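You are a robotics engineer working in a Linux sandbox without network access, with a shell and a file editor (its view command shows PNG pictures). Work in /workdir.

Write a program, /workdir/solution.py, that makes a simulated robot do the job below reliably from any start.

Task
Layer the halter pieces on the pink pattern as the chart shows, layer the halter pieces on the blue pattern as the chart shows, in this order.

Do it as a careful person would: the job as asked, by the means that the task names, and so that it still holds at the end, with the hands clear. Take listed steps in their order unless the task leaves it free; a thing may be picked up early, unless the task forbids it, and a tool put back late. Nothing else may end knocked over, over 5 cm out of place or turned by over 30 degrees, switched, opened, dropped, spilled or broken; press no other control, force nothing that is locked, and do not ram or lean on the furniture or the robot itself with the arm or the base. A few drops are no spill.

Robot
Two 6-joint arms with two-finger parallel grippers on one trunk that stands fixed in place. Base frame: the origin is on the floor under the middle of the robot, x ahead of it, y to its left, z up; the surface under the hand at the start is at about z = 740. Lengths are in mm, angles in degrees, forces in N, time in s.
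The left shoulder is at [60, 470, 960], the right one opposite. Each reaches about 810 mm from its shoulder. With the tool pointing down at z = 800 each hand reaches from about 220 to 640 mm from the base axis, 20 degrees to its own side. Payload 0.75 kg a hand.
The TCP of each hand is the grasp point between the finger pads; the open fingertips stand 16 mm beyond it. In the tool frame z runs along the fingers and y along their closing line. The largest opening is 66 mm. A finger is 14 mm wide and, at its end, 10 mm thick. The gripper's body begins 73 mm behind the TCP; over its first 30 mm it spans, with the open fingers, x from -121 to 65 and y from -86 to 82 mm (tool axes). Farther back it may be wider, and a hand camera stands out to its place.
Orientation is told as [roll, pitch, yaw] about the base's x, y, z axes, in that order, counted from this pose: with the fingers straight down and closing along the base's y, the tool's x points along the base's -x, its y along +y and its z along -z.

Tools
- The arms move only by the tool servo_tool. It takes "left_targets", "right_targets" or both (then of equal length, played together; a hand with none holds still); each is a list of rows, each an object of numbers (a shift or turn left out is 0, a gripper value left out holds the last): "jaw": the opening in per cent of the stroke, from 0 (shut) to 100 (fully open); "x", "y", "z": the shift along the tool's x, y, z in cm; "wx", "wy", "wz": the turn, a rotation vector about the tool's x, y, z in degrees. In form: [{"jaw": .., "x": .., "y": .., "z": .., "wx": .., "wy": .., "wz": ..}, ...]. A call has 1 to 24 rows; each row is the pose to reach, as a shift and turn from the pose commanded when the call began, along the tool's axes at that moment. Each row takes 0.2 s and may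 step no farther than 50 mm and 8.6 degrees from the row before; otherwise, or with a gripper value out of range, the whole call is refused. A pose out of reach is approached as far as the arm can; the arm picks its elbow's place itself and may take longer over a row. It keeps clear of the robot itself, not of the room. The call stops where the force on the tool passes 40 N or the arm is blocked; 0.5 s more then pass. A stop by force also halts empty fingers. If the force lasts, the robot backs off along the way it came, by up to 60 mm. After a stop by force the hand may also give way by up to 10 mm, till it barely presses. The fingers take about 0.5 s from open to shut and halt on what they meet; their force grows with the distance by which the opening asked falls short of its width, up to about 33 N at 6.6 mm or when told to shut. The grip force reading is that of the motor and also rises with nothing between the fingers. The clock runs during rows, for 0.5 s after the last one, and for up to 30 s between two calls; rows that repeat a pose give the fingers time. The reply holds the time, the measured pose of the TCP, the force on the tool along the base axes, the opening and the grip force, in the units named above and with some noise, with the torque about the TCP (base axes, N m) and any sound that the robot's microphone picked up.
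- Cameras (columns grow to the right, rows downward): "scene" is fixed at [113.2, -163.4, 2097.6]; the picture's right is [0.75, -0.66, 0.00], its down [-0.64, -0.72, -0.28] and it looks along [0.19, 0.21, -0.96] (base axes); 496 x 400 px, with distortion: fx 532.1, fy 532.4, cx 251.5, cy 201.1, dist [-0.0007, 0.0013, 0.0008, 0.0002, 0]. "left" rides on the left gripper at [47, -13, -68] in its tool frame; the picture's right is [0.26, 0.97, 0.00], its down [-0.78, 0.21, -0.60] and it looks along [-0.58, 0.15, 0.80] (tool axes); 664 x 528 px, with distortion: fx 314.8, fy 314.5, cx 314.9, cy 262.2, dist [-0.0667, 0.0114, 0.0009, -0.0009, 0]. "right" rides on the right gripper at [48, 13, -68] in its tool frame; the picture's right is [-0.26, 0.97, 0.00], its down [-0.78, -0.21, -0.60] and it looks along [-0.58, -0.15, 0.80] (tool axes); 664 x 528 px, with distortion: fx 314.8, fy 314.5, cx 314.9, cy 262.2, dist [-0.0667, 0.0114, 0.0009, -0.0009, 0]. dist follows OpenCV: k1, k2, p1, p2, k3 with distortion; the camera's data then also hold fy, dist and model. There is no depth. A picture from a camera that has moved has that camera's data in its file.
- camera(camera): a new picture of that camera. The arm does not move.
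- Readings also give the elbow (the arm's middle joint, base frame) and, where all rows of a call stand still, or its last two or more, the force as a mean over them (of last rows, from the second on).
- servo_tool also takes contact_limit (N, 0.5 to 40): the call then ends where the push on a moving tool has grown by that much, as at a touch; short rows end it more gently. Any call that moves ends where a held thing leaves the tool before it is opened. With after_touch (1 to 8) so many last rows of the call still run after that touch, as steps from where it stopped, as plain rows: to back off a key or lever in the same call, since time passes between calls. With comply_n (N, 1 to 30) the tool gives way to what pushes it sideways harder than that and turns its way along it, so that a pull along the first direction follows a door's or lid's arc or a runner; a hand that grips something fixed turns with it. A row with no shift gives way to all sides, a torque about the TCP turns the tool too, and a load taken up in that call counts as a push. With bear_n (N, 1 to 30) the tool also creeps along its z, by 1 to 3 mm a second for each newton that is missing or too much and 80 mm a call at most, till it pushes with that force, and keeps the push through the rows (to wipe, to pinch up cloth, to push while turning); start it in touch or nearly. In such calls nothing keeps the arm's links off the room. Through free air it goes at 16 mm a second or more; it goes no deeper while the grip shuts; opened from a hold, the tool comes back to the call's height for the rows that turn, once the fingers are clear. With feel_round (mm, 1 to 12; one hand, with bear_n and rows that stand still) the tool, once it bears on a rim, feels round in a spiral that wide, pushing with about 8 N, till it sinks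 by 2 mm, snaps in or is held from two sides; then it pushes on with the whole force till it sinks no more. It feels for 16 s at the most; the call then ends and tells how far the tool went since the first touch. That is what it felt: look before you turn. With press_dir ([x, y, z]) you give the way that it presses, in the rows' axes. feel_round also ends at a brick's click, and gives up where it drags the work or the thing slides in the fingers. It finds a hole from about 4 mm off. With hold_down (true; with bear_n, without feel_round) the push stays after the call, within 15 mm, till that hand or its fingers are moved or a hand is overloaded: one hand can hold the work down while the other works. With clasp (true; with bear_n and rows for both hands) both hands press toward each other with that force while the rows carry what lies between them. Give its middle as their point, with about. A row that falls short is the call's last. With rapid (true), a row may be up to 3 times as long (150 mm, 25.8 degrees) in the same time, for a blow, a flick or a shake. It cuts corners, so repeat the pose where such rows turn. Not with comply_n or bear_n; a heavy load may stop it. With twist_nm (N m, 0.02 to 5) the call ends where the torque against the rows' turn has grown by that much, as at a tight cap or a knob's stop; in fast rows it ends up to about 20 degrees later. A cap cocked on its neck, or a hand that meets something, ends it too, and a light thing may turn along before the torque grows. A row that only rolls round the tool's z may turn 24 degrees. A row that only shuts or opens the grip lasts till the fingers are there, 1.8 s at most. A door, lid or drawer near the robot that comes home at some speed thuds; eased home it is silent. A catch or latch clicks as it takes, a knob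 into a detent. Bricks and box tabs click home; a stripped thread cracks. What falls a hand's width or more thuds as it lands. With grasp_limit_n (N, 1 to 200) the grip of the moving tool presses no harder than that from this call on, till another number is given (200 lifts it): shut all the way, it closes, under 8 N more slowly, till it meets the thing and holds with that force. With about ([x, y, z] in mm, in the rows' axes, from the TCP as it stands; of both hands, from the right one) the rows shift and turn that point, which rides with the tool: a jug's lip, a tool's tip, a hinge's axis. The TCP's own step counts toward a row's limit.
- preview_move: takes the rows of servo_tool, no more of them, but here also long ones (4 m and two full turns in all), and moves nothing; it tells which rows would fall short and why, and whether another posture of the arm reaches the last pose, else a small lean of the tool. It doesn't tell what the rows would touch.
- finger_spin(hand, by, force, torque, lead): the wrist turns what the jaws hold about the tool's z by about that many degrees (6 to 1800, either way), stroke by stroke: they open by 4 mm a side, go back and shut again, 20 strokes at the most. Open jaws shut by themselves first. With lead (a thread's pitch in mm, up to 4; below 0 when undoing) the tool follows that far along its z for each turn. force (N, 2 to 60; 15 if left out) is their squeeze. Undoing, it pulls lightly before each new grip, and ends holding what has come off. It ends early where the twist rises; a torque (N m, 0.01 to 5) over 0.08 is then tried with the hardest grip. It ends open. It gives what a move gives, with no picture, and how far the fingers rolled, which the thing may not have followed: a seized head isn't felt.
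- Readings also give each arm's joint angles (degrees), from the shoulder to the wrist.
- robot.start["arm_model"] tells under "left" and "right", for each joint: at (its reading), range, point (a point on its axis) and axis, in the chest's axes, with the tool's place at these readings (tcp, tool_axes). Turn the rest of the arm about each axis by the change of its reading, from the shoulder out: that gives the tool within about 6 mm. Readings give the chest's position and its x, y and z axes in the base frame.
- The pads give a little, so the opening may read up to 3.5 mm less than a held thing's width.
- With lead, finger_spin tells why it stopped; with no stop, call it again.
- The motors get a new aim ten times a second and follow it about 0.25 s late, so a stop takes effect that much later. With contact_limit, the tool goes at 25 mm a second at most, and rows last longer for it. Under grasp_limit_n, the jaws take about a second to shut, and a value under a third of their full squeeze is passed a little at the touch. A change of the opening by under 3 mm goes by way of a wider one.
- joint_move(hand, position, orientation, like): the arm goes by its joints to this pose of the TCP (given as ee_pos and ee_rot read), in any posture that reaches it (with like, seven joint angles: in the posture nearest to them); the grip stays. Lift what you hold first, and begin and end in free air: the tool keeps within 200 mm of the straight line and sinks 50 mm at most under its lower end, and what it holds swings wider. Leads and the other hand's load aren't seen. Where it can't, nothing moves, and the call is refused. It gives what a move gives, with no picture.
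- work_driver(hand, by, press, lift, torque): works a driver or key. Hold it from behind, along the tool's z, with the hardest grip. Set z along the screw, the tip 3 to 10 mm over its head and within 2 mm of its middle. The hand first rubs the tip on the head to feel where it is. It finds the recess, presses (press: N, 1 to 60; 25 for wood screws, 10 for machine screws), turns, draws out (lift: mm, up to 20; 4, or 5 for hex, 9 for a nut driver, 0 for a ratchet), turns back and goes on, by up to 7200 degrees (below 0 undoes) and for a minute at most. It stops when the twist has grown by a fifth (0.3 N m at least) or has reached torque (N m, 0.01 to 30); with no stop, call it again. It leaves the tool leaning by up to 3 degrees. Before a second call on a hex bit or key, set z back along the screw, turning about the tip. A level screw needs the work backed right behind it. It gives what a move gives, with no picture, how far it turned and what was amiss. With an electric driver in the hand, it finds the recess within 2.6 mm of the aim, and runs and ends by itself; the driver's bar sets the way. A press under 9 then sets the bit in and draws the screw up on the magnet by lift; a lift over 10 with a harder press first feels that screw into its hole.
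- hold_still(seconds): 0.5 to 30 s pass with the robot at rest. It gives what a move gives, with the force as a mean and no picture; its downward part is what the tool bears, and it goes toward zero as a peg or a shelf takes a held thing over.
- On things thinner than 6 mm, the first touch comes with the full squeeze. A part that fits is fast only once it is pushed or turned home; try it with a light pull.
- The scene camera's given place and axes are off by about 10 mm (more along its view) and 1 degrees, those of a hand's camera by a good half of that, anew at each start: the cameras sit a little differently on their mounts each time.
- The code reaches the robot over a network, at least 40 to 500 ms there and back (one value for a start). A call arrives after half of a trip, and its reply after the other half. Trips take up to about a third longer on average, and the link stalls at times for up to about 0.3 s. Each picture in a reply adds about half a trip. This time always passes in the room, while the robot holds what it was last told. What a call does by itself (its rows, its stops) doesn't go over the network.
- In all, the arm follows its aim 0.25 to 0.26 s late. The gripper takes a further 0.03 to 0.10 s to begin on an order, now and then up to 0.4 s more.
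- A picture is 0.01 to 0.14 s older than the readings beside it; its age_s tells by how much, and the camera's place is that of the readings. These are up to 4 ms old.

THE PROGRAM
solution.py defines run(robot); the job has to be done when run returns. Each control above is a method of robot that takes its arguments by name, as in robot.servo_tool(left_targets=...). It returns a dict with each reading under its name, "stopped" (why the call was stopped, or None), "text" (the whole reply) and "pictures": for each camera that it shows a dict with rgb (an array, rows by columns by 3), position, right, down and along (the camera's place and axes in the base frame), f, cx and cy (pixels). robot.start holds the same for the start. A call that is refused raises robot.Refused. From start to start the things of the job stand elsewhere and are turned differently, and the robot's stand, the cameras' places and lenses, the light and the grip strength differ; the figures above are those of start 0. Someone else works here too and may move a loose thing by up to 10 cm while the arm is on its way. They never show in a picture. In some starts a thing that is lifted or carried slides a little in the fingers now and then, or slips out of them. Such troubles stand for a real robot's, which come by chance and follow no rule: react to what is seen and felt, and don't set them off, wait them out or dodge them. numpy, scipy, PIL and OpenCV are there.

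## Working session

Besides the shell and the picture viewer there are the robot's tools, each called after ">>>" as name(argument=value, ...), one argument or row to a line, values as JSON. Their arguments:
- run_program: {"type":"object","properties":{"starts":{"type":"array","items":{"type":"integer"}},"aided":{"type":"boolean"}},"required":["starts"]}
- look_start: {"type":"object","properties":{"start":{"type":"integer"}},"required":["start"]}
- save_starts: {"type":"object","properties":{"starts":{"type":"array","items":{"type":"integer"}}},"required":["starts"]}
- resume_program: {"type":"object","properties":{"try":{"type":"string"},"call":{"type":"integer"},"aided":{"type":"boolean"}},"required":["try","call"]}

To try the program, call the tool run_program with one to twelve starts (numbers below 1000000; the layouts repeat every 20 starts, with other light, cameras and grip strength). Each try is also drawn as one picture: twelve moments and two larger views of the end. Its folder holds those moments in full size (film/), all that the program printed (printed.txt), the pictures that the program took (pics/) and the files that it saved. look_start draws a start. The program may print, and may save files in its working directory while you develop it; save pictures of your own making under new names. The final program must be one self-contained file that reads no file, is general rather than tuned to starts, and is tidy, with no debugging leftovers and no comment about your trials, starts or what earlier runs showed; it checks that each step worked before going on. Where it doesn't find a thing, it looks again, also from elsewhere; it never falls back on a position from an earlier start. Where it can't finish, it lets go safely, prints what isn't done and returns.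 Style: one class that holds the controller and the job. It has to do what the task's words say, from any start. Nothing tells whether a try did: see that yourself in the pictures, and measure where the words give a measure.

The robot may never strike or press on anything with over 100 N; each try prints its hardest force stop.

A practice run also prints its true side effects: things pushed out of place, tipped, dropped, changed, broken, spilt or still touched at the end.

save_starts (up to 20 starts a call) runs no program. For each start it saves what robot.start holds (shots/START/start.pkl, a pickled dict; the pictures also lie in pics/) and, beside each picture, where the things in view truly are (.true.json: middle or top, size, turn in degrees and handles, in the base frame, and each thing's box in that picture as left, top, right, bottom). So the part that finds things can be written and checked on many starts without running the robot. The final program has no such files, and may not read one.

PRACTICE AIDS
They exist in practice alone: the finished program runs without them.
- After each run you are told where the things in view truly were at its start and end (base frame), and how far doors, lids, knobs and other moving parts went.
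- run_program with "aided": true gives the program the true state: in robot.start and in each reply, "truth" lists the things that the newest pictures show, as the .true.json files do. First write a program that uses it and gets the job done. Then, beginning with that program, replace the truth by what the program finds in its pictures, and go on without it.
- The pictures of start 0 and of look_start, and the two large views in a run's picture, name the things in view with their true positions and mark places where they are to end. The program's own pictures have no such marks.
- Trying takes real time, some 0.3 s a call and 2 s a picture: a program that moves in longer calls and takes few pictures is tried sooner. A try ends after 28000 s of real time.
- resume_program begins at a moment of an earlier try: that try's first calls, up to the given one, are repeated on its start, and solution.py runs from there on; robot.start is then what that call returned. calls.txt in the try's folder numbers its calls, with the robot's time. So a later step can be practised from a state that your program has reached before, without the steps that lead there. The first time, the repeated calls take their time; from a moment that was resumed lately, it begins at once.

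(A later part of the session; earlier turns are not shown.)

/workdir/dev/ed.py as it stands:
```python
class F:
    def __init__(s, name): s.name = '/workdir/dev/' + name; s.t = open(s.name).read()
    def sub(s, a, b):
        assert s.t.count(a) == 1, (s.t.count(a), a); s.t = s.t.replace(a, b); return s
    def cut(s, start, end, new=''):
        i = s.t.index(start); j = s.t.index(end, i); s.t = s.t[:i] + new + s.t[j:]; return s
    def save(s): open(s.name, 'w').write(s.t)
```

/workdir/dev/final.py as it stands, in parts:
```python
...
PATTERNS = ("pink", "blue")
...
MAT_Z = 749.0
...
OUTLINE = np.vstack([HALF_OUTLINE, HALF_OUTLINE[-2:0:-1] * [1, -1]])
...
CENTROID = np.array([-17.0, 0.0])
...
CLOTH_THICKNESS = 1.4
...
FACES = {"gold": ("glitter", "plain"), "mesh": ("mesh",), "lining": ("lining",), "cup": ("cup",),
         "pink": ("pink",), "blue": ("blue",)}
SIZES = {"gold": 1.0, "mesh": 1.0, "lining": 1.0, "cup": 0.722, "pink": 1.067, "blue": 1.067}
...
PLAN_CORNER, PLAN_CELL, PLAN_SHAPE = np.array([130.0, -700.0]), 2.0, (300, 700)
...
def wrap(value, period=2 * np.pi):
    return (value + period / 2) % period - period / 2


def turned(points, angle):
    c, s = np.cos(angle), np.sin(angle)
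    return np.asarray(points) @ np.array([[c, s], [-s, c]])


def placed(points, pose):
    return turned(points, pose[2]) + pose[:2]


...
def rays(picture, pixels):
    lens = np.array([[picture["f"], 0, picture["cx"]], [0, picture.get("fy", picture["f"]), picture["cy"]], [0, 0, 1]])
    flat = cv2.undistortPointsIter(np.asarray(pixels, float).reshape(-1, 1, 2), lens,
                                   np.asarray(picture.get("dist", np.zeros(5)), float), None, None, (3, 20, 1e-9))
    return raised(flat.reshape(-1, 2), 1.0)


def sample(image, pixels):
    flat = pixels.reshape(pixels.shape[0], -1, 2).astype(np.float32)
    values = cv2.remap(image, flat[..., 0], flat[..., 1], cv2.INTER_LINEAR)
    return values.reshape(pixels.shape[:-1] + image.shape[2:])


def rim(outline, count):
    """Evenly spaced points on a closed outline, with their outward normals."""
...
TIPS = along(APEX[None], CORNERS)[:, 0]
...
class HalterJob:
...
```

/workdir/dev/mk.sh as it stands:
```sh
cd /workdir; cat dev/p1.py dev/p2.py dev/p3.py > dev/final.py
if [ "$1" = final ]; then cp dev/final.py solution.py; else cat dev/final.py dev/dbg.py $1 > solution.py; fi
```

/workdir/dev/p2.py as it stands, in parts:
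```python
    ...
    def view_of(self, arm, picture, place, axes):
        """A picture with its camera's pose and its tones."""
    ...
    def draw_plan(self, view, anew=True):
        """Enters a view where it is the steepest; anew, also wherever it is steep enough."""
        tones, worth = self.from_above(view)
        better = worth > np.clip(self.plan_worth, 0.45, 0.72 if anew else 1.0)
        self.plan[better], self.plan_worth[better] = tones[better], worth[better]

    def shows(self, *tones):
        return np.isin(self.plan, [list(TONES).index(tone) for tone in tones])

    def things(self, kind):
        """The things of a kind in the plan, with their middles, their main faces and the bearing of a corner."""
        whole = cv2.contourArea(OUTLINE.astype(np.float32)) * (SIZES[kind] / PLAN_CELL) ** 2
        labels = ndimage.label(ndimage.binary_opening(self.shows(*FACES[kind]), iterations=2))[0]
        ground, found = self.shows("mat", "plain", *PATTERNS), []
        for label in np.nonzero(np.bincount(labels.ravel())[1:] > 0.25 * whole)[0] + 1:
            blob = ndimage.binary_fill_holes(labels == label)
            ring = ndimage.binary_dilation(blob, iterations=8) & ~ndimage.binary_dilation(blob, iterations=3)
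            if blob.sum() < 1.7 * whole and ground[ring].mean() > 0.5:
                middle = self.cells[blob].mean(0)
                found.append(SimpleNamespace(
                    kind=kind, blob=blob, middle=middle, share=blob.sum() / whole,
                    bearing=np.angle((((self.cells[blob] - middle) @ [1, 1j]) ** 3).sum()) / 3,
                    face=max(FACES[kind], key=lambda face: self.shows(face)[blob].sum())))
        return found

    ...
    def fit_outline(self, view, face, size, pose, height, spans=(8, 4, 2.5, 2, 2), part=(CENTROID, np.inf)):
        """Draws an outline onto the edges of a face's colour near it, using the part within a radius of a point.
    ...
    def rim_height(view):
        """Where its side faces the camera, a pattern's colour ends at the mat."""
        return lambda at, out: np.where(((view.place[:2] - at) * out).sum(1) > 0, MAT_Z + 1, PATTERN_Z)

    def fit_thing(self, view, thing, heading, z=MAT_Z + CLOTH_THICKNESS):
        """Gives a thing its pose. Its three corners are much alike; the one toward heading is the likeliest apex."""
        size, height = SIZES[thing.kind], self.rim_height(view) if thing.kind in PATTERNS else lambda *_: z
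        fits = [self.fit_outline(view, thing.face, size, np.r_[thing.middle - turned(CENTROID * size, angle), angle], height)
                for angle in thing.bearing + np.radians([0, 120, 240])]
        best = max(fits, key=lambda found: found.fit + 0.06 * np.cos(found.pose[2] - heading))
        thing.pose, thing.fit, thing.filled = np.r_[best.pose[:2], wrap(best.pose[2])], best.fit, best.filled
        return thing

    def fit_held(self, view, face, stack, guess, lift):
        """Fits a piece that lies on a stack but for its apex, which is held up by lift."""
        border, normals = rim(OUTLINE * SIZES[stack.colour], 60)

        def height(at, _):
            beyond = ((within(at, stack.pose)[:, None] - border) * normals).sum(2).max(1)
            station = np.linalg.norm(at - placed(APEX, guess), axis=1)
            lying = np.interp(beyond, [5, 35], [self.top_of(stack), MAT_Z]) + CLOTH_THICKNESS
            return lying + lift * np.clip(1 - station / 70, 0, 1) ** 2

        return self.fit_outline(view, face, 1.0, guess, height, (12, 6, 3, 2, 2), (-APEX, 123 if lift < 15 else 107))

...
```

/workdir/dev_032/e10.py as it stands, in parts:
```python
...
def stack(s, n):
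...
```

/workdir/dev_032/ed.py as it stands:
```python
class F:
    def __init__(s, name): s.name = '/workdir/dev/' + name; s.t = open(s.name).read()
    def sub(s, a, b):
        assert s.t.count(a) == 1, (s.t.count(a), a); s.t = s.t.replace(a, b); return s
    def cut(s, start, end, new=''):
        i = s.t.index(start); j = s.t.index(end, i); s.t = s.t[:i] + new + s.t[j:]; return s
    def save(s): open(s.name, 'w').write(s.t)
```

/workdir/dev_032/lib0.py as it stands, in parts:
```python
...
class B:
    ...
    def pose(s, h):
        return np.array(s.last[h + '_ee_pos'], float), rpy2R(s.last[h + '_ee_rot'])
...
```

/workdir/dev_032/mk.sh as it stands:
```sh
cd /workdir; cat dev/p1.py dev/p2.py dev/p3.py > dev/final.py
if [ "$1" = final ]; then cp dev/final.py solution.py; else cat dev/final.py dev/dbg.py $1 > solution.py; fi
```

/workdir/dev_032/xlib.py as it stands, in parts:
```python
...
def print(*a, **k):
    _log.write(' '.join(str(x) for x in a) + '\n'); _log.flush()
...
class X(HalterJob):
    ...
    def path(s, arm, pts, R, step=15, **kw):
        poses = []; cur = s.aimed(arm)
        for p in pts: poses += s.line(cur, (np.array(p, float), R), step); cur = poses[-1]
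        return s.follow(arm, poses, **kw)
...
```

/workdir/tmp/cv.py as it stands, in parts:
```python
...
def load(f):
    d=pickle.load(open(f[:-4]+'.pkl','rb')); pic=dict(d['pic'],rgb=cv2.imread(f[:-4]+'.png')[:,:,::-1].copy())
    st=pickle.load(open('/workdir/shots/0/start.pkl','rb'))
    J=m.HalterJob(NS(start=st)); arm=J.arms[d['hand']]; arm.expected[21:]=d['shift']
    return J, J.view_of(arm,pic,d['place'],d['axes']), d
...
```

View /workdir/tmp/a.png

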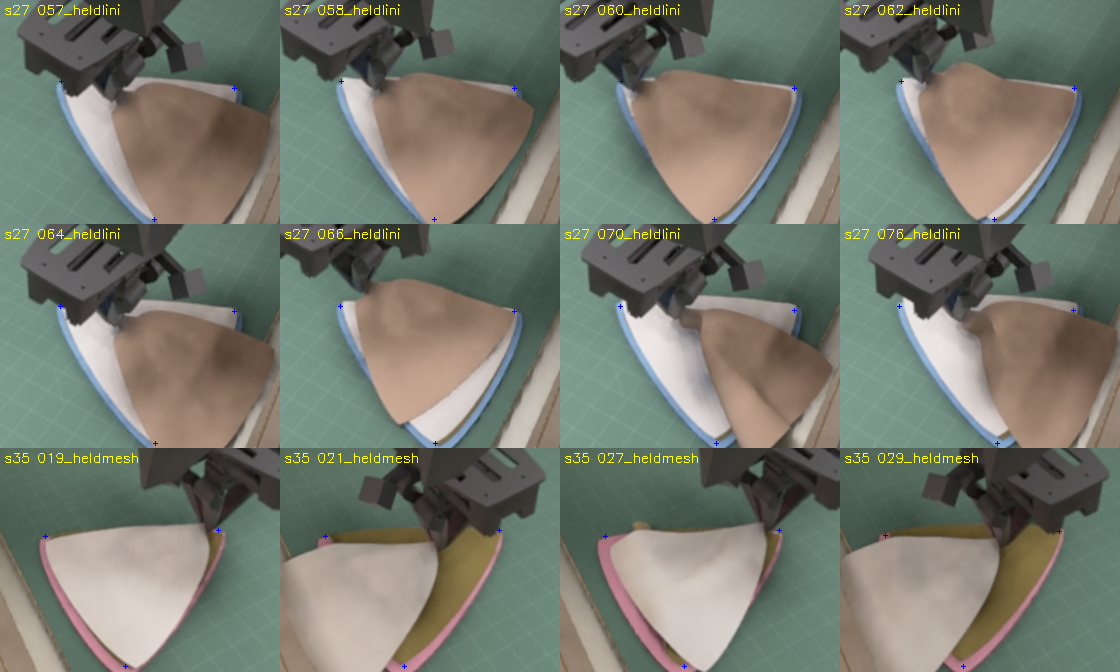

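```bash
cd /workdir && python - <<'E'
import sys; sys.path.insert(0,'dev')
from ed import F
f=F('p2.py')
f.sub('''with their middles, their main faces and the bearing of a corner."""''','''with their middles and their main faces."""''')
f.sub('''                middle = self.cells[blob].mean(0)
                found.append(SimpleNamespace(
                    kind=kind, blob=blob, middle=middle, share=blob.sum() / whole,
                    bearing=np.angle((((self.cells[blob] - middle) @ [1, 1j]) ** 3).sum()) / 3,
                    face=max(FACES[kind], key=lambda face: self.shows(face)[blob].sum())))
''','''                face = max(FACES[kind], key=lambda tone: self.shows(tone)[blob].sum())
                found.append(SimpleNamespace(kind=kind, face=face, blob=blob, middle=self.cells[blob].mean(0),
                                             share=blob.sum() / whole))
''')
f.cut('''    def fit_thing(self''','''    def fit_held''','''    def rough_poses(self, thing):
        """Three poses, one for each corner as the apex, that put the most of a thing's border on its outline."""
        points, normals = rim(OUTLINE * SIZES[thing.kind], 60)
        shifts = thing.middle + np.stack(np.meshgrid(*[np.arange(-42, 43, 3.0)] * 2), -1).reshape(-1, 2)
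        shape, found = ndimage.gaussian_filter(thing.blob.astype(np.float32), 1.5), []
        for angle in np.radians(np.arange(0, 360, 5)):
            probes = shifts[:, None] + turned(np.vstack([points - 4 * normals, points + 4 * normals]), angle)
            values = sample(shape, ((probes - PLAN_CORNER) / PLAN_CELL)[..., ::-1])
            scores = values[:, :60].sum(1) - 1.5 * values[:, 60:].sum(1)
            found.append(np.r_[shifts[scores.argmax()], angle, scores.max()])
        found = np.roll(found, 12 - np.argmax(found, axis=0)[3], axis=0).reshape(3, 24, 4)
        return found[range(3), found[..., 3].argmax(1), :3]

    def fit_thing(self, view, thing, heading, z=MAT_Z + CLOTH_THICKNESS):
        """Gives a thing its pose. Its three corners are much alike; the one toward heading is the likeliest apex."""
        size, height = SIZES[thing.kind], self.rim_height(view) if thing.kind in PATTERNS else lambda *_: z
        fits = [self.fit_outline(view, thing.face, size, pose, height) for pose in self.rough_poses(thing)]
        best = max(fits, key=lambda found: found.fit + 0.06 * np.cos(found.pose[2] - heading))
        thing.pose, thing.fit = np.r_[best.pose[:2], wrap(best.pose[2])], best.fit
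        return thing

    def folded_corner(self, piece):
        """A corner of a piece that is missing from its place, if there is one."""
        spots = placed(TIPS[:, None] + np.linspace(0.1, 0.3, 5)[:, None] * (CENTROID - TIPS[:, None]), piece.pose)
        shares = sample(piece.blob.astype(np.float32), ((spots - PLAN_CORNER) / PLAN_CELL)[..., ::-1]).mean(1)
        return shares.argmin() if shares.min() < 0.5 else None

''')
f.save()
E
sh dev/mk.sh; cat > tmp/see.py <<'E'
import sys, glob, pickle, re, time; sys.path[:0]=['/workdir/dev']
import numpy as np, cv2, final as m
from types import SimpleNamespace as S
np.set_printoptions(precision=1, suppress=True); n=0; T=0
for d in sys.argv[1:]:
    st = int(d.split('start')[1]) % 20
    j = m.HalterJob(S(start=pickle.load(open(f'/workdir/shots/{st}/start.pkl','rb'))))
    for f in sorted(glob.glob(d+'/x_*_see*.pkl')):
        k = pickle.load(open(f,'rb')); kind = f.split('_see')[1].split('_')[0]; arm = j.arms[k['hand']]; arm.expected[21:] = k['shift']
        pic = dict(k['pic'], rgb=cv2.imread(f[:-4]+'.png')[:, :, ::-1].copy()); v = j.view_of(arm, pic, k['place'], k['axes'])
        j.plan[:] = -1; j.plan_worth[:] = 0; j.draw_plan(v)
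        ray = v.axes @ m.rays(pic, [[332, 230]])[0]; c = (v.place + ray * (750 - v.place[2]) / ray[2])[:2]
        ts = j.things(kind)
        if not ts: print(f[5:-4], 'none'); continue
        t = min(ts, key=lambda t: np.linalg.norm(t.middle - c)); t0 = time.time(); j.fit_thing(v, t, 0.0); T += time.time() - t0; n += 1
        fc = j.folded_corner(t) if m.SIZES[kind] == 1 else None
        odd = kind != 'gold' and abs(t.pose[2]) > 0.05 or t.face == 'glitter' and abs(t.pose[2]) < 3.09
        if t.fit < 0.8 or fc is not None or odd: print(f[5:-4], t.face, t.pose[:2], round(np.degrees(t.pose[2]),1), f'fit {t.fit:.2f} share {t.share:.2f} folded', fc)
print(n, T / n)
E
OMP_NUM_THREADS=1 python tmp/see.py runs/033_start2* > tmp/o1.txt & OMP_NUM_THREADS=1 python tmp/see.py runs/033_start3* runs/032_start{4,6} runs/025_start{2,5,7}; wait; cat tmp/o1.txt
```

```text
033_start32/x_038_seegold_left plain [460.7  92.6] -6.3 fit 0.35 share 0.75 folded 0
033_start32/x_043_seegold_left plain [459.3  84.7] -15.2 fit 0.42 share 0.78 folded 0
033_start35/x_057_seegold_left plain [493.6  82.2] -13.6 fit 0.35 share 0.76 folded 0
033_start35/x_062_seegold_left plain [489.7  75.7] -19.8 fit 0.52 share 0.77 folded 0
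033_start35/x_066_seegold_right plain [ 365.  -106.9] 1.5 fit 0.48 share 0.76 folded 0
033_start35/x_071_seegold_right plain [ 365.1 -106.7] 1.5 fit 0.47 share 0.76 folded 0
033_start36/x_002_seepink_left pink [257.6 191.9] 0.0 fit 0.70 share 1.01 folded None
033_start36/x_043_seegold_left plain [451.7  11.1] -23.9 fit 0.54 share 0.68 folded 2
033_start36/x_048_seegold_left plain [451.7  11.1] -23.9 fit 0.55 share 0.69 folded 2
033_start36/x_053_seegold_left plain [451.8  11.1] -23.9 fit 0.57 share 0.68 folded 2
032_start4/x_015_seegold_right plain [343.  -65.9] 48.8 fit 0.61 share 0.96 folded None
032_start6/x_006_seegold_left plain [363.3 353.1] 34.9 fit 0.68 share 0.98 folded None
025_start2/x_007_seegold_left plain [340.  512.5] 52.7 fit 0.41 share 0.87 folded 0
025_start2/x_012_seegold_left glitter [487.9 116.7] 179.9 fit 0.77 share 1.02 folded None
025_start2/x_014_seegold_left glitter [487.8 116.7] 179.8 fit 0.76 share 1.02 folded None
025_start2/x_016_seegold_left glitter [488.  116.6] 179.9 fit 0.79 share 1.02 folded None
025_start2/x_018_seegold_left glitter [488.  116.7] 179.9 fit 0.79 share 1.01 folded None
025_start5/x_027_seegold_right plain [469.  -22.7] -10.9 fit 0.33 share 0.70 folded 0
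025_start7/x_025_seegold_left plain [507.9 121.5] -11.2 fit 0.43 share 0.73 folded 0
79 0.5924445466150211
033_start20/x_040_seegold_left plain [480.8 111.1] -1.2 fit 0.42 share 0.87 folded 0
033_start21/x_002_seepink_left pink [308.8 140.9] 0.1 fit 0.73 share 0.98 folded None
033_start23/x_002_seepink_left pink [310.1 140.4] 0.2 fit 0.78 share 0.99 folded None
033_start23/x_039_seegold_right plain [406.2 -52.5] 17.3 fit 0.39 share 0.87 folded 0
033_start23/x_044_seegold_left none
033_start23/x_047_seegold_left none
033_start23/x_050_seegold_left none
033_start24/x_007_seegold_left plain [361.9 341.6] 50.0 fit 0.98 share 0.98 folded 2
033_start26/x_002_seepink_left pink [308.8 142.7] 0.1 fit 0.71 share 1.01 folded None
033_start26/x_047_seegold_right plain [ 312.8 -193.2] -6.5 fit 0.55 share 0.84 folded 1
033_start26/x_053_seegold_left plain [344.  23.] 60.0 fit 0.60 share 0.92 folded None
033_start26/x_059_seegold_left none
033_start26/x_062_seegold_right plain [303.5  80.9] 10.4 fit 0.35 share 0.40 folded 1
033_start27/x_040_seegold_left plain [461.8 118.5] 6.7 fit 0.58 share 0.77 folded 0
85 0.6036511926090016
```

```bash
cd /workdir; wc -l dev/p1.py dev/p2.py dev/p3.py dev/dbg.py; cat dev/p1.py
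```

```text
  572 dev/p1.py
  233 dev/p2.py
  514 dev/p3.py
   95 dev/dbg.py
 1414 total
"""Layers the halter pieces on the pink pattern and then on the blue one.

Lengths are in mm and angles in radians. A hand's pose is the middle between its fingertips with the tool's
axes. Places are told in the frame of the cutting mat's grid, which lies close to the robot's base frame.
"""
import itertools
from types import SimpleNamespace

import cv2
import numpy as np
from scipy import ndimage
from scipy.spatial.transform import Rotation

HANDS = ("left", "right")
PATTERNS = ("pink", "blue")
LAYERS = ("gold", "mesh", "lining", "cup")
JOINTS = [0, 1, 3, 4, 5, 6]
UP = np.array([0.0, 0.0, 1.0])
DOWNWARD = np.diag([-1.0, 1.0, -1.0])
STROKE = 66.0
TIP = np.array([3.8, 0.0, 16.0])
WRIST, REACH = 216.0, 583.0  # from the fingertips to the wrist, and from there to the shoulder at most
WRIST_TURN = np.radians(168)
STANCES = np.radians(sorted(itertools.product((0, 8, -8, 16, -16), range(24, -40, -6)),
                            key=lambda stance: 1.3 * abs(stance[0]) + abs(stance[1])))
FRICTION = np.radians([[-0.15, -1.4, -0.4, -0.17, -0.35, -0.25], [0.15, 0.95, 0.4, 0.17, 0.35, 0.25]])

# Silhouette of a fingertip, from the middle of its end: pairs of points along three edges.
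FINGER_EDGES = np.array([[[3.5, 0, 0], [-3.5, 0, 0]], [[-5.4, 0.1, -1.2], [-15.4, 2.8, -30]],
                         [[11.2, 14.4, -30], [5.2, 2.4, -1.2]]])

MAT_Z = 749.0
CARRY_Z = 935.0
STAND_X, STAND_Z = 160.0, 818.0  # the front edge and the top of the robot's own stand
GRID = np.array([19.95, 19.96])

# Half of a cloth piece's outline, from the apex round to the middle of the base.
HALF_OUTLINE = np.array([[75, 0], [71.6, 5], [66.4, 10], [53.4, 20], [38.3, 30], [21.1, 40], [2.2, 50],
                         [-19.3, 60], [-31.7, 65], [-46.3, 70], [-54.6, 72], [-63, 73], [-64.8, 70],
                         [-67.1, 65], [-68.7, 60], [-70.8, 50], [-72.3, 40], [-74.1, 20], [-74.8, 0]])
OUTLINE = np.vstack([HALF_OUTLINE, HALF_OUTLINE[-2:0:-1] * [1, -1]])
APEX = np.array([75.0, 0.0])
CENTROID = np.array([-17.0, 0.0])
AXLE = np.array([-45.0, 0.0])  # the point of a dragged piece that doesn't slide sideways
CLOTH_THICKNESS = 1.4

# Poses within a piece that put the apex, the left corner or the right corner (index -1) in the apex's place.
CORNERS = np.array([[0.0, 0.0, 0.0], [-23.0, 9.5, 2.133], [-23.0, -9.5, -2.133]])
PATTERN_Z = MAT_Z + 4

# The hand's height and lean in a tow, and its lead over the piece's middle; the same before a piece is turned over.
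TOW_HEIGHT, TOW_LEAN, TOW_LEAD = 42.0, np.radians(30), 50.0
FLIP_HEIGHT, FLIP_LEAN, FLIP_LEAD = 60.0, np.radians(20), 38.0
TOW_LAG = np.array([2.5, -0.3, np.radians(2.2)])  # how far a piece stays behind a tow by its left corner
FLIP_GAIN = 19.0  # how far beyond its former base a turned piece comes to lie
FAIR_TOW = 150.0  # the cost up to which a tow needs no other one before it
LAY_HEIGHT = 9.0
FINGER_ROOM = APEX + [[x, y] for x in (-12, -2) for y in (-34, -24, 24, 34)]

# Logarithms of colours against the mat's: red less green, blue less green, green; and the speckle.
TONES = {"mat": (0.0, 0.0, 0.0, 0.02), "glitter": (0.39, -0.15, 0.3, 0.03), "plain": (0.41, -0.43, -0.04, 0.005),
         "mesh": (0.31, 0.09, 0.58, 0.003), "lining": (0.48, -0.04, 0.21, 0.004), "cup": (0.32, 0.12, -0.58, 0.01),
         "pink": (0.68, 0.26, 0.16, 0.004), "blue": (0.02, 0.35, 0.29, 0.004)}
TONE_SPREAD = np.array([0.06, 0.06, 0.3, 0.012])
FACES = {"gold": ("glitter", "plain"), "mesh": ("mesh",), "lining": ("lining",), "cup": ("cup",),
         "pink": ("pink",), "blue": ("blue",)}
SIZES = {"gold": 1.0, "mesh": 1.0, "lining": 1.0, "cup": 0.722, "pink": 1.067, "blue": 1.067}

# The plan is a picture of the work area from above.
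PLAN_CORNER, PLAN_CELL, PLAN_SHAPE = np.array([130.0, -700.0]), 2.0, (300, 700)


def rotation(vector):
    return Rotation.from_rotvec(vector).as_matrix()


def rotvec(matrix):
    return Rotation.from_matrix(matrix).as_rotvec()


def unit(v):
    return v / np.linalg.norm(v, axis=-1, keepdims=True)


def wrap(value, period=2 * np.pi):
    return (value + period / 2) % period - period / 2


def turned(points, angle):
    c, s = np.cos(angle), np.sin(angle)
    return np.asarray(points) @ np.array([[c, s], [-s, c]])


def placed(points, pose):
    return turned(points, pose[2]) + pose[:2]


def within(points, pose):
    return turned(np.asarray(points) - pose[:2], -pose[2])


def joined(pose, part):
    return np.r_[placed(part[:2], pose), pose[2] + part[2]]


def inverse(pose):
    return np.r_[-turned(pose[:2], -pose[2]), -pose[2]]


def along(points, poses):
    """Points of a piece in each of its poses."""
    cos, sin, (x, y) = np.cos(poses[:, 2:]), np.sin(poses[:, 2:]), points.T
    return np.stack([cos * x - sin * y, sin * x + cos * y], -1) + poses[:, None, :2]


def trailing(axles, headings):
    """The poses of a piece from the places of its axle."""
    return np.column_stack([axles - AXLE[0] * np.column_stack([np.cos(headings), np.sin(headings)]), headings])


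def slack(height):
    """How far a corner comes back toward the piece when it is lifted."""
    return np.interp(height, [10, 25, 50, 60, 80, 100], [0, 5, 21, 30, 48, 67])


def raised(points, z):
    points = np.asarray(points, float)
    return np.concatenate([points, np.broadcast_to(z, points.shape[:-1])[..., None]], -1)


def tool_axes(yaw, tilt=0.0):
    """Fingers down, turned about the vertical, then tilted about their closing line."""
    return rotation(UP * yaw) @ rotation([0, tilt, 0]) @ DOWNWARD


def camera_axes(picture):
    u, _, v = np.linalg.svd(np.column_stack([picture["right"], picture["down"], picture["along"]]))
    return u @ v


def project(picture, place, axes, points):
    """Pixels of points; those outside the lens's field fall far off the picture."""
    local = (points - place) @ axes
    depth = np.maximum(local[..., 2], 1e-3)
    x, y = local[..., 0] / depth, local[..., 1] / depth
    k1, k2, p1, p2, k3 = picture.get("dist", np.zeros(5))
    r2 = np.minimum(x * x + y * y, 4.0)
    radial = 1 + r2 * (k1 + r2 * (k2 + r2 * k3))
    u = picture["f"] * (x * radial + 2 * p1 * x * y + p2 * (r2 + 2 * x * x)) + picture["cx"]
    v = picture.get("fy", picture["f"]) * (y * radial + p1 * (r2 + 2 * y * y) + 2 * p2 * x * y) + picture["cy"]
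    return np.where((r2 < 4.0)[..., None], np.stack([u, v], -1), -1e3)


def rays(picture, pixels):
    lens = np.array([[picture["f"], 0, picture["cx"]], [0, picture.get("fy", picture["f"]), picture["cy"]], [0, 0, 1]])
    flat = cv2.undistortPointsIter(np.asarray(pixels, float).reshape(-1, 1, 2), lens,
                                   np.asarray(picture.get("dist", np.zeros(5)), float), None, None, (3, 20, 1e-9))
    return raised(flat.reshape(-1, 2), 1.0)


def sample(image, pixels):
    flat = pixels.reshape(pixels.shape[0], -1, 2).astype(np.float32)
    values = cv2.remap(image, flat[..., 0], flat[..., 1], cv2.INTER_LINEAR)
    return values.reshape(pixels.shape[:-1] + image.shape[2:])


def rim(outline, count):
    """Evenly spaced points on a closed outline, with their outward normals."""
    closed = np.vstack([outline, outline[:1]])
    run = np.r_[0, np.cumsum(np.linalg.norm(np.diff(closed, axis=0), axis=1))]
    at = (np.arange(count) + 0.5) * run[-1] / count
    side = np.searchsorted(run, at) - 1
    along = unit(closed[side + 1] - closed[side])
    return closed[side] + along * (at - run[side])[:, None], np.column_stack([along[:, 1], -along[:, 0]])


TIPS = along(APEX[None], CORNERS)[:, 0]
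BODY = np.vstack([rim(OUTLINE, 30)[0], rim((OUTLINE + CENTROID) / 2, 15)[0]])


class GiveUp(Exception):
    """A step cannot be done."""


class Dropped(GiveUp):
    """What was held has left the fingers."""


class HalterJob:
    def __init__(self, robot):
        self.robot = robot
        self.state = robot.start
        self.arms = {hand: self.describe_arm(hand) for hand in HANDS}
        self.grid_origin = None
        self.cells = PLAN_CORNER + PLAN_CELL * np.stack(np.indices(PLAN_SHAPE), -1)
        self.plan = np.full(PLAN_SHAPE, -1)
        self.plan_worth = np.zeros(PLAN_SHAPE)
        self.stacks = {}

    # ---------------------------------------------------------------- kinematics

    def describe_arm(self, hand):
        model, chest = self.state["arm_model"][hand], np.array(self.state["chest position"])
        picture = self.state["pictures"][hand]
        tcp, axes = self.read_pose(hand)
        u, _, v = np.linalg.svd(np.array(model["tool_axes"]).T)
        arm = SimpleNamespace(
            name=hand, home=np.radians(model["at"])[JOINTS], limits=np.radians(model["range"] + np.array([2, -2]))[JOINTS],
            points=np.array(model["point"])[JOINTS] + chest, pivots=unit(np.array(model["axis"])[JOINTS]),
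            tcp=np.array(model["tcp"]) + chest, axes=u @ v, side=1.0 if hand == "left" else -1.0,
            mount=axes.T @ (picture["position"] - tcp), mount_axes=axes.T @ camera_axes(picture),
            errors=np.zeros(24), expected=np.zeros(24), sightings=[], tip=TIP.copy(),
            band=FRICTION.copy(), slide=np.full(6, 0.5),
            command=(tcp, axes), jaw=STROKE, turn=np.zeros(3), mat=np.array([86.0, 114.0, 100.0]), load=None)
        arm.q = arm.aim = arm.home
        return arm

    def read_pose(self, hand):
        turn = Rotation.from_euler("xyz", self.state[hand + "_ee_rot"], degrees=True).as_matrix()
        return np.array(self.state[hand + "_ee_pos"], float), turn @ DOWNWARD

    @staticmethod
    def chain(arm, q):
        """The TCP, the tool's axes, and the joints' axes and places, as the robot itself reckons them."""
        axes, shift, pivots, points = np.eye(3), np.zeros(3), np.empty((6, 3)), np.empty((6, 3))
        for i, turn in enumerate(rotation(arm.pivots * (q - arm.home)[:, None])):
            pivots[i], points[i] = axes @ arm.pivots[i], axes @ arm.points[i] + shift
            axes = axes @ turn
            shift = points[i] - axes @ arm.points[i]
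        return axes @ arm.tcp + shift, axes @ arm.axes, pivots, points

    def true_chain(self, arm, q):
        """The same with the arm's errors: joint offsets, sag, and the turn and shift of its foot."""
        tcp, _, pivots, points = self.chain(arm, q)
        load = np.cross(pivots, tcp - points)[:, 2] / 400
        tcp, axes, pivots, points = self.chain(arm, q + arm.errors[:6] + arm.errors[6:12] * load)
        turn, foot = rotation(arm.errors[12:15]), arm.points[1]
        shift = foot + arm.errors[15:18] - turn @ foot
        return turn @ tcp + shift, turn @ axes, pivots @ turn.T, points @ turn.T + shift, load

    def tip_pose(self, arm, q=None):
        tcp, axes = self.true_chain(arm, arm.q if q is None else q)[:2]
        return tcp + axes @ (arm.tip + arm.errors[21:] - arm.expected[21:]), axes

    def camera_pose(self, arm, q):
        tcp, axes = self.true_chain(arm, q)[:2]
        return tcp + axes @ (arm.mount + arm.errors[21:]), axes @ rotation(arm.errors[18:21]) @ arm.mount_axes

    def solve(self, arm, place, axes, seed, as_read=False):
        """Joint readings for a pose of the fingertips, or of the TCP as read; and how far they miss it."""
        q = seed.copy()
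        for _ in range(40):
            at, now, pivots, points = (self.chain if as_read else self.true_chain)(arm, q)[:4]
            if not as_read:
                at = at + now @ (arm.tip + arm.errors[21:] - arm.expected[21:])
            miss = np.r_[place - at, 200 * rotvec(axes @ now.T)]
            roll = miss[3:] @ pivots[5]
            if not as_read and abs(q[5]) >= arm.limits[5, 1] and 0 < roll * np.sign(q[5]) < 100:
                miss[3:] -= roll * pivots[5]  # the last joint is at its stop, and the hand stays a little askew
            if np.linalg.norm(miss) < 0.02:
                break
            jacobian = np.vstack([np.cross(pivots, at - points).T, 200 * pivots.T])
            step = np.linalg.solve(jacobian.T @ jacobian + 9 * np.eye(6), jacobian.T @ miss)
            q = q + step / max(1, np.abs(step).max() / 0.4)
            q = q if as_read else np.clip(q, *arm.limits.T)
        return q, np.linalg.norm(miss)

    # ---------------------------------------------------------------- motion

    def note(self, reply):
        self.state = reply
        for arm in self.arms.values():
            seed = np.radians(reply[arm.name + "_joint angles"])[JOINTS]
            arm.q = self.solve(arm, *self.read_pose(arm.name), seed, as_read=True)[0]

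    @staticmethod
    def row(command, place, turn, jaw):
        tcp, axes = command
        values = np.r_[axes.T @ (place - tcp) / 10, np.degrees(rotvec(axes.T @ turn)), 100 * jaw / STROKE]
        return dict(zip(("x", "y", "z", "wx", "wy", "wz", "jaw"), values.tolist()))

    def send(self, arm, poses, **options):
        """Plays (TCP, axes, opening) rows as the robot reckons them; returns why it stopped, if it did."""
        rows, (tcp, axes) = [], arm.command
        for place, turn, jaw in poses:
            spin = rotvec(axes.T @ turn)
            parts = int(max(np.linalg.norm(place - tcp) / 48, np.linalg.norm(spin) / np.radians(8.3))) + 1
            rows += [(tcp + (place - tcp) * k / parts, axes @ rotation(spin * k / parts), jaw)
                     for k in range(1, parts + 1)]
            tcp, axes = place, turn
        for first in range(0, len(rows), 24):
            part = rows[first:first + 24]
            targets = [self.row(arm.command, *pose) for pose in part]
            self.note(self.robot.servo_tool(**{arm.name + "_targets": targets}, **options))
            arm.command, arm.jaw = part[-1][:2], part[-1][2]
            stopped = self.state["stopped"] or ("out of reach" in self.state["text"] and "the pose is out of reach")
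            if stopped:
                self.start_afresh(arm)
                return stopped
        return None

    def start_afresh(self, arm):
        """After a stop the robot takes the measured pose for the commanded one."""
        arm.command, arm.aim, arm.slide = self.read_pose(arm.name), arm.q, np.full(6, 0.5)

    def led(self, arm):
        """The pose to command: each joint's aim is led by its friction, toward the way it last moved."""
        return self.chain(arm, arm.aim + arm.band[0] + arm.slide * (arm.band[1] - arm.band[0]))[:2]

    @staticmethod
    def learn_friction(arm):
        short = arm.aim - arm.q
        share = np.where(arm.slide == 1, [[0.4], [1]], np.where(arm.slide == 0, [[1], [0.4]], 0.4))
        band = np.clip(arm.band + share * short, -0.07, 0.07)
        width = np.clip(band[1] - band[0], 0.4 * np.ptp(FRICTION, axis=0), 3 * np.ptp(FRICTION, axis=0))
        held = band[0] + arm.slide * (band[1] - band[0])
        arm.band = np.array([held - arm.slide * width, held + (1 - arm.slide) * width])

    def follow(self, arm, poses, jaw=None, rest=1, touching=False, **options):
        """Runs the fingertips through poses, a row each."""
        aims, rows = [arm.aim], []
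        for place, axes in poses:
            q, miss = self.solve(arm, place, axes, aims[-1])
            if miss > 3:
                raise GiveUp(f"the {arm.name} hand cannot reach {np.round(place)}")
            aims.append(q)
        for q in aims[1:]:
            arm.slide = np.clip(arm.slide + 3 * (q - arm.aim) / (arm.band[1] - arm.band[0]), 0, 1)
            arm.aim = q
            rows.append((*self.led(arm), arm.jaw if jaw is None else jaw))
        stopped = self.send(arm, rows + rows[-1:] * rest, **options)
        if rest and not touching and not stopped:
            self.learn_friction(arm)
        return stopped

    @staticmethod
    def line(start, end, step=35.0, turn=0.12):
        spin = rotvec(start[1].T @ end[1])
        count = int(max(np.linalg.norm(end[0] - start[0]) / step, np.linalg.norm(spin) / turn)) + 1
        return [(start[0] + (end[0] - start[0]) * k / count, start[1] @ rotation(spin * k / count))
                for k in range(1, count + 1)]

    def aimed(self, arm):
        return self.tip_pose(arm, arm.aim)

    def move(self, arm, place, axes=None, step=35.0, **options):
        start = self.aimed(arm)
        end = np.asarray(place, float), start[1] if axes is None else axes
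        return self.follow(arm, self.line(start, end, step), **options)

    def nudge(self, arm, way):
        """A short step of the aim, with the joints' friction overcome at once. Returns where the fingertips get to."""
        place, axes = self.aimed(arm)
        step = self.solve(arm, place + way, axes, arm.aim)[0] - arm.aim
        arm.slide = np.where(np.abs(step) > 0.05 * np.abs(step).max(), step > 0, arm.slide).astype(float)
        arm.aim = arm.aim + step
        stopped = self.send(arm, [(*self.led(arm), arm.jaw)])
        if stopped:
            raise GiveUp(f"the {arm.name} hand was stopped: {stopped[:90]}")
        return self.tip_pose(arm)[0]

    def settle(self, arm, near=0.8, tries=4):
        """Urges on each joint that friction holds short of its aim."""
        for _ in range(tries):
            if np.linalg.norm(self.tip_pose(arm)[0] - self.aimed(arm)[0]) < near:
                break
            short = arm.aim - arm.q
            arm.slide = np.where(np.abs(short) > np.radians(0.07), short > 0, arm.slide).astype(float)
            self.send(arm, [(*self.led(arm), arm.jaw)] * 2)
            self.learn_friction(arm)

    @staticmethod
    def stretch(arm, place, axes):
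        return np.linalg.norm(place - WRIST * axes[:, 2] - arm.points[1])

    @staticmethod
    def outward(arm, point):
        """The distance and the bearing of a point from an arm's shoulder, seen from above."""
        x, y = np.asarray(point)[:2] - arm.points[1, :2]
        return np.hypot(x, y), np.arctan2(y, x)

    def leaned(self, arm, place, yaw=0.0, pitch=0.0, roll=0.0):
        """The tool's axes, leaned toward the shoulder as far as the reach demands."""
        axes = rotation([roll, 0, 0]) @ tool_axes(yaw, pitch)
        hinge = np.cross(UP, unit((arm.points[1] - place) * [1, 1, 0]))
        for angle in np.radians(np.arange(55)):
            if self.stretch(arm, place, rotation(hinge * angle) @ axes) < REACH:
                return rotation(hinge * angle) @ axes
        raise GiveUp(f"the {arm.name} hand cannot reach {np.round(place)}")

    def travel(self, arm, *stops, step=30.0, **options):
        """Goes through stops of (x, y, z, yaw, pitch, roll); angles left out are 0."""
        way = np.r_[self.aimed(arm)[0], arm.turn][None]
        for stop in stops:
            stop = np.r_[stop, np.zeros(6 - len(stop))]
            count = int(max(np.linalg.norm((stop - way[-1])[:3]) / step, np.abs(stop - way[-1])[3:].max() / 0.12)) + 1
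            way = np.vstack([way, np.linspace(way[-1], stop, count + 1)[1:]])
        for _ in range(2):
            stopped = self.follow(arm, [(row[:3], self.leaned(arm, row[:3], *row[3:])) for row in way[1:]], **options)
            reached = np.linalg.norm(way[:-1, :3] - self.tip_pose(arm)[0], axis=1).argmin() if stopped else -1
            arm.turn, way = way[reached, 3:], way[reached:]
            if arm.load and self.state[arm.name + "_opening"] < 0.6:
                raise Dropped(f"the {arm.load} piece slipped from the fingers")
            if not stopped:
                return
        raise GiveUp(f"the {arm.name} hand was stopped: {stopped[:90]}")

    def cross(self, arm, stop, **options):
        """Rises first, and goes to a stop over everything on the table."""
        place = self.aimed(arm)[0]
        rise = [np.r_[max(place[0], STAND_X + 60), place[1], 860, arm.turn]] if place[2] < 850 else []
        self.travel(arm, *rise, stop, **options)

    def park(self, arm):
        if np.linalg.norm(self.aimed(arm)[0] - [330, 420 * arm.side, 960]) > 5:
            self.cross(arm, [330, 420 * arm.side, 960], step=45, rest=0)

    def other(self, arm):
        return self.arms[HANDS[arm.side > 0]]

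    def grip(self, arm, opening, **options):
        self.note(self.robot.servo_tool(**{arm.name + "_targets": [{"jaw": 100 * opening / STROKE}]}, **options))
        arm.jaw = opening
        if self.state["stopped"]:
            self.start_afresh(arm)

    # ---------------------------------------------------------------- calibration

    def look(self, arm):
        """A picture from a hand at rest, with the camera's true pose; the mat's grid refines the arm's errors."""
        picture = self.robot.camera(camera=arm.name)["pictures"][arm.name]
        axes = camera_axes(picture) @ arm.mount_axes.T
        q = self.solve(arm, picture["position"] - axes @ arm.mount, axes, arm.q, as_read=True)[0]
        arm.q = q
        return self.register(arm, picture, q)

    def register(self, arm, picture, q):
        place, axes = self.camera_pose(arm, q)
        found = self.fit_grid(picture, place, axes, sure=len(arm.sightings) >= 3)
        if found is not None:
            axes, height, node = found
            if self.grid_origin is None:
                self.grid_origin = place[:2] + node
            place = np.r_[place[:2] + wrap(self.grid_origin - place[:2] - node, GRID), MAT_Z + height]
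            arm.sightings.append((q, place, axes))
            self.calibrate(arm)
        return self.view_of(arm, picture, place, axes)

    def calibrate(self, arm):
        spread = np.r_[np.radians([0.6, 0.5, 0.5, 3, 3, 3]), np.radians([0.4] * 6), np.radians([0.3] * 3), [6, 6, 3],
                       np.radians([0.4] * 3), [1.5] * 3]
        scale = np.r_[[1 / 0.3] * 3, [1 / np.radians(0.06)] * 3]
        for _ in range(3):
            normal, pull = np.diag(spread ** -2.0), (arm.expected - arm.errors) / spread ** 2
            for q, place, axes in arm.sightings[:6] + arm.sightings[6:][-24:]:
                _, tool, pivots, points, load = self.true_chain(arm, q)
                at, now = self.camera_pose(arm, q)
                joints = np.vstack([np.cross(pivots, at - points).T, pivots.T])
                foot = np.vstack([np.cross(np.eye(3), at - points[1]).T, np.eye(3)])
                zero = np.zeros((3, 3))
                jacobian = np.hstack([joints, joints * load, foot, np.eye(6, 3), np.block([[zero, tool], [tool, zero]])])
                jacobian *= scale[:, None]
                miss = np.r_[place - at, rotvec(axes @ now.T)] * scale
                weight = 1 / np.sqrt(1 + miss @ miss / 50)
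                normal += weight * jacobian.T @ jacobian
                pull += weight * jacobian.T @ miss
            arm.errors = arm.errors + np.linalg.solve(normal, pull)

    @staticmethod
    def mat_mask(rgb):
        red, green, blue = cv2.split(cv2.GaussianBlur(rgb.astype(np.float32), (0, 0), 1.5) + 4)
        return (green > 1.12 * red) & (green > 0.97 * blue) & (green > 35)

    def grid_lines(self, rgb):
        """Pixels on thin bright lines of the mat, with the lines' directions and strengths."""
        mat = cv2.erode(self.mat_mask(rgb).astype(np.uint8), np.ones((7, 7), np.uint8)) > 0
        light = cv2.GaussianBlur(np.log(rgb.astype(np.float32).sum(2) + 30), (0, 0), 1.2)
        gx, gy = cv2.Sobel(light, -1, 1, 0) / 8, cv2.Sobel(light, -1, 0, 1) / 8
        xx, yy, xy = (cv2.Sobel(light, -1, *order) / 4 for order in ((2, 0), (0, 2), (1, 1)))
        a, b = (yy - xx) / 2, -xy
        strength = np.hypot(a, b) - (xx + yy) / 2
        across = np.arctan2(b, a) / 2
        offset = (gx * np.cos(across) + gy * np.sin(across)) / np.maximum(strength, 1e-6)
        ridge = mat & (xx + yy < 0) & (strength > 0.002)
        mean_a, mean_b, total = (cv2.GaussianBlur(v * strength * ridge, (0, 0), 2.5) for v in (a, b, np.hypot(a, b)))
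        straight = np.hypot(mean_a, mean_b) / (total + 1e-12)
        v, u = np.nonzero(ridge & (np.abs(offset) < 0.6) & (straight > 0.7))
        best = np.argsort(-(strength * straight)[v, u])[:5000]
        v, u = v[best], u[best]
        pixels = np.column_stack([u + offset[v, u] * np.cos(across[v, u]), v + offset[v, u] * np.sin(across[v, u])])
        angle = np.arctan2(mean_b[v, u], mean_a[v, u]) / 2
        return pixels, np.column_stack([-np.sin(angle), np.cos(angle)]), strength[v, u]

    def fit_grid(self, picture, place, axes, sure):
        """The camera's axes, its height and the way to a grid node under it, or None without a clear grid."""
        pixels, along, strength = self.grid_lines(picture["rgb"])
        if len(pixels) < 400:
            return None
        sight = unit(rays(picture, pixels))
        planes = unit(np.cross(sight, rays(picture, pixels + along)))
        near = (sight @ axes[2]) < -0.45
        if near.sum() < 400:
            return None
        sight, planes = sight[near], planes[near]
        trust = np.minimum(strength[near] / np.percentile(strength[near], 70), 1)
        each = np.arange(len(sight))

        # Each line's plane of sight holds one of the grid's two directions.
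        askew = np.abs((planes @ axes.T)[:, :2]) / np.sqrt(np.maximum(1 - (sight @ axes.T)[:, :2] ** 2, 0.05))
        across = 1 - askew.argmin(1)
        trust = trust * (askew.min(1) < (0.15 if sure else 0.25))

        # Under the right turn and height the lines fall evenly spaced; their phase gives the node.
        span, few = np.radians([0] if sure else np.arange(-7.5, 8, 1.25)), np.nonzero(trust)[0][::1 if sure else 5]
        heights = place[2] - MAT_Z + np.arange(-6, 7) * (0.5 if sure else 2.0)
        members, best = np.eye(2, dtype=np.float32)[across[few]] * trust[few, None].astype(np.float32), -1
        for turn in rotation(np.stack(np.meshgrid(span, span, span), -1).reshape(-1, 3)) @ axes:
            seen = sight[few] @ turn.T
            slope = seen[np.arange(len(few)), across[few]] / -seen[:, 2] / GRID[across[few]]
            phase = np.outer(2 * np.pi * heights, slope).astype(np.float32)
            sums = np.cos(phase) @ members + 1j * (np.sin(phase) @ members)
            score = np.abs(sums).sum(1)
            if score.max() > best:
                best, axes, height = score.max(), turn, heights[score.argmax()]
                node = np.angle(sums[score.argmax()]) / (2 * np.pi) * GRID

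        for width in (4, 3, 2, 1.5, 1, 0.8, 0.8, 0.8):
            seen = sight @ axes.T
            hit = seen * (height / -seen[:, 2:])
            slant = np.eye(3)[across] + np.outer(hit[each, across] / height, UP)
            pixel = np.linalg.norm((slant @ axes)[:, :2], axis=1) * (hit @ axes[:, 2]) / picture["f"]
            miss = wrap(hit[each, across] - node[across], GRID[across]) / pixel
            jacobian = np.column_stack([np.cross(hit, slant), slant[:, 2], -np.eye(2)[across]]) / pixel[:, None]
            weight = trust / (1 + (miss / width) ** 2) ** 2
            normal = jacobian.T * weight @ jacobian + 1e-3 * np.eye(6)
            step = -np.linalg.solve(normal, jacobian.T * weight @ miss)
            axes, height, node = rotation(step[:3]) @ axes, height + step[3], node + step[4:]
        doubt = np.sqrt(np.diag(np.linalg.inv(normal)))
        if trust[np.abs(miss) < 1].sum() < 0.6 * trust.sum() or doubt[3:].max() > 0.7:
            return None
        return axes, height, node

    def find_fingertips(self, arm, picture, opening):
        """Fits the fingertips' silhouettes, which tells how the camera sits on its mount; returns the fit's share."""
        steps = [np.linspace(0, 1, n)[:, None] for n in (6, 20, 20)]
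        half = np.vstack([a + (b - a) * t for (a, b), t in zip(FINGER_EDGES, steps)]) + [0, opening / 2, 0]
        runs = np.vstack([np.tile(unit(b - a), (len(t), 1)) for (a, b), t in zip(FINGER_EDGES, steps)])
        points, runs = np.vstack([half, half * [1, -1, 1]]) + TIP, np.vstack([runs, runs * [-1, 1, -1]])

        def seen(shift, where=points):
            return project(picture, arm.mount + shift, arm.mount_axes, where)

        def normals_at(shift):
            along = unit(seen(shift, points + runs) - seen(shift))
            return np.column_stack([-along[:, 1], along[:, 0]])

        light = cv2.GaussianBlur(picture["rgb"].max(2).astype(np.float32), (0, 0), 0.9)
        shifts = np.stack(np.meshgrid(*[np.arange(-20, 21, 1.33)] * 3), -1).reshape(-1, 1, 3)
        pixels, normals, level = seen(shifts), normals_at(np.zeros(3)), np.log(light + 15)
        contrast = sample(level, pixels + 3.5 * normals) - sample(level, pixels - 3.5 * normals)
        shift = shifts[np.argmax(np.clip(contrast, -0.4, 0.4).mean(1)), 0]
        for span in (5, 3, 2, 2):
            pixels, normals, t = seen(shift), normals_at(shift), np.arange(-span, span, 0.1)
            probe = pixels[:, None] + t[:, None] * normals[:, None]
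            rise = sample(light, probe + 0.7 * normals[:, None]) - sample(light, probe - 0.7 * normals[:, None])
            miss = t[rise.argmax(1)]
            weight = np.clip(rise.max(1) / 10, 0, 1) / (1 + (2 * miss / span) ** 2) ** 2
            jacobian = np.column_stack([((seen(shift + d) - pixels) * normals).sum(1) for d in np.eye(3)])
            shift = shift + np.linalg.solve(jacobian.T * weight @ jacobian + np.eye(3), jacobian.T * weight @ miss)
        arm.errors[21:] = arm.expected[21:] = shift
        return np.mean((np.abs(miss) < 1.2) & (rise.max(1) > 2))
```

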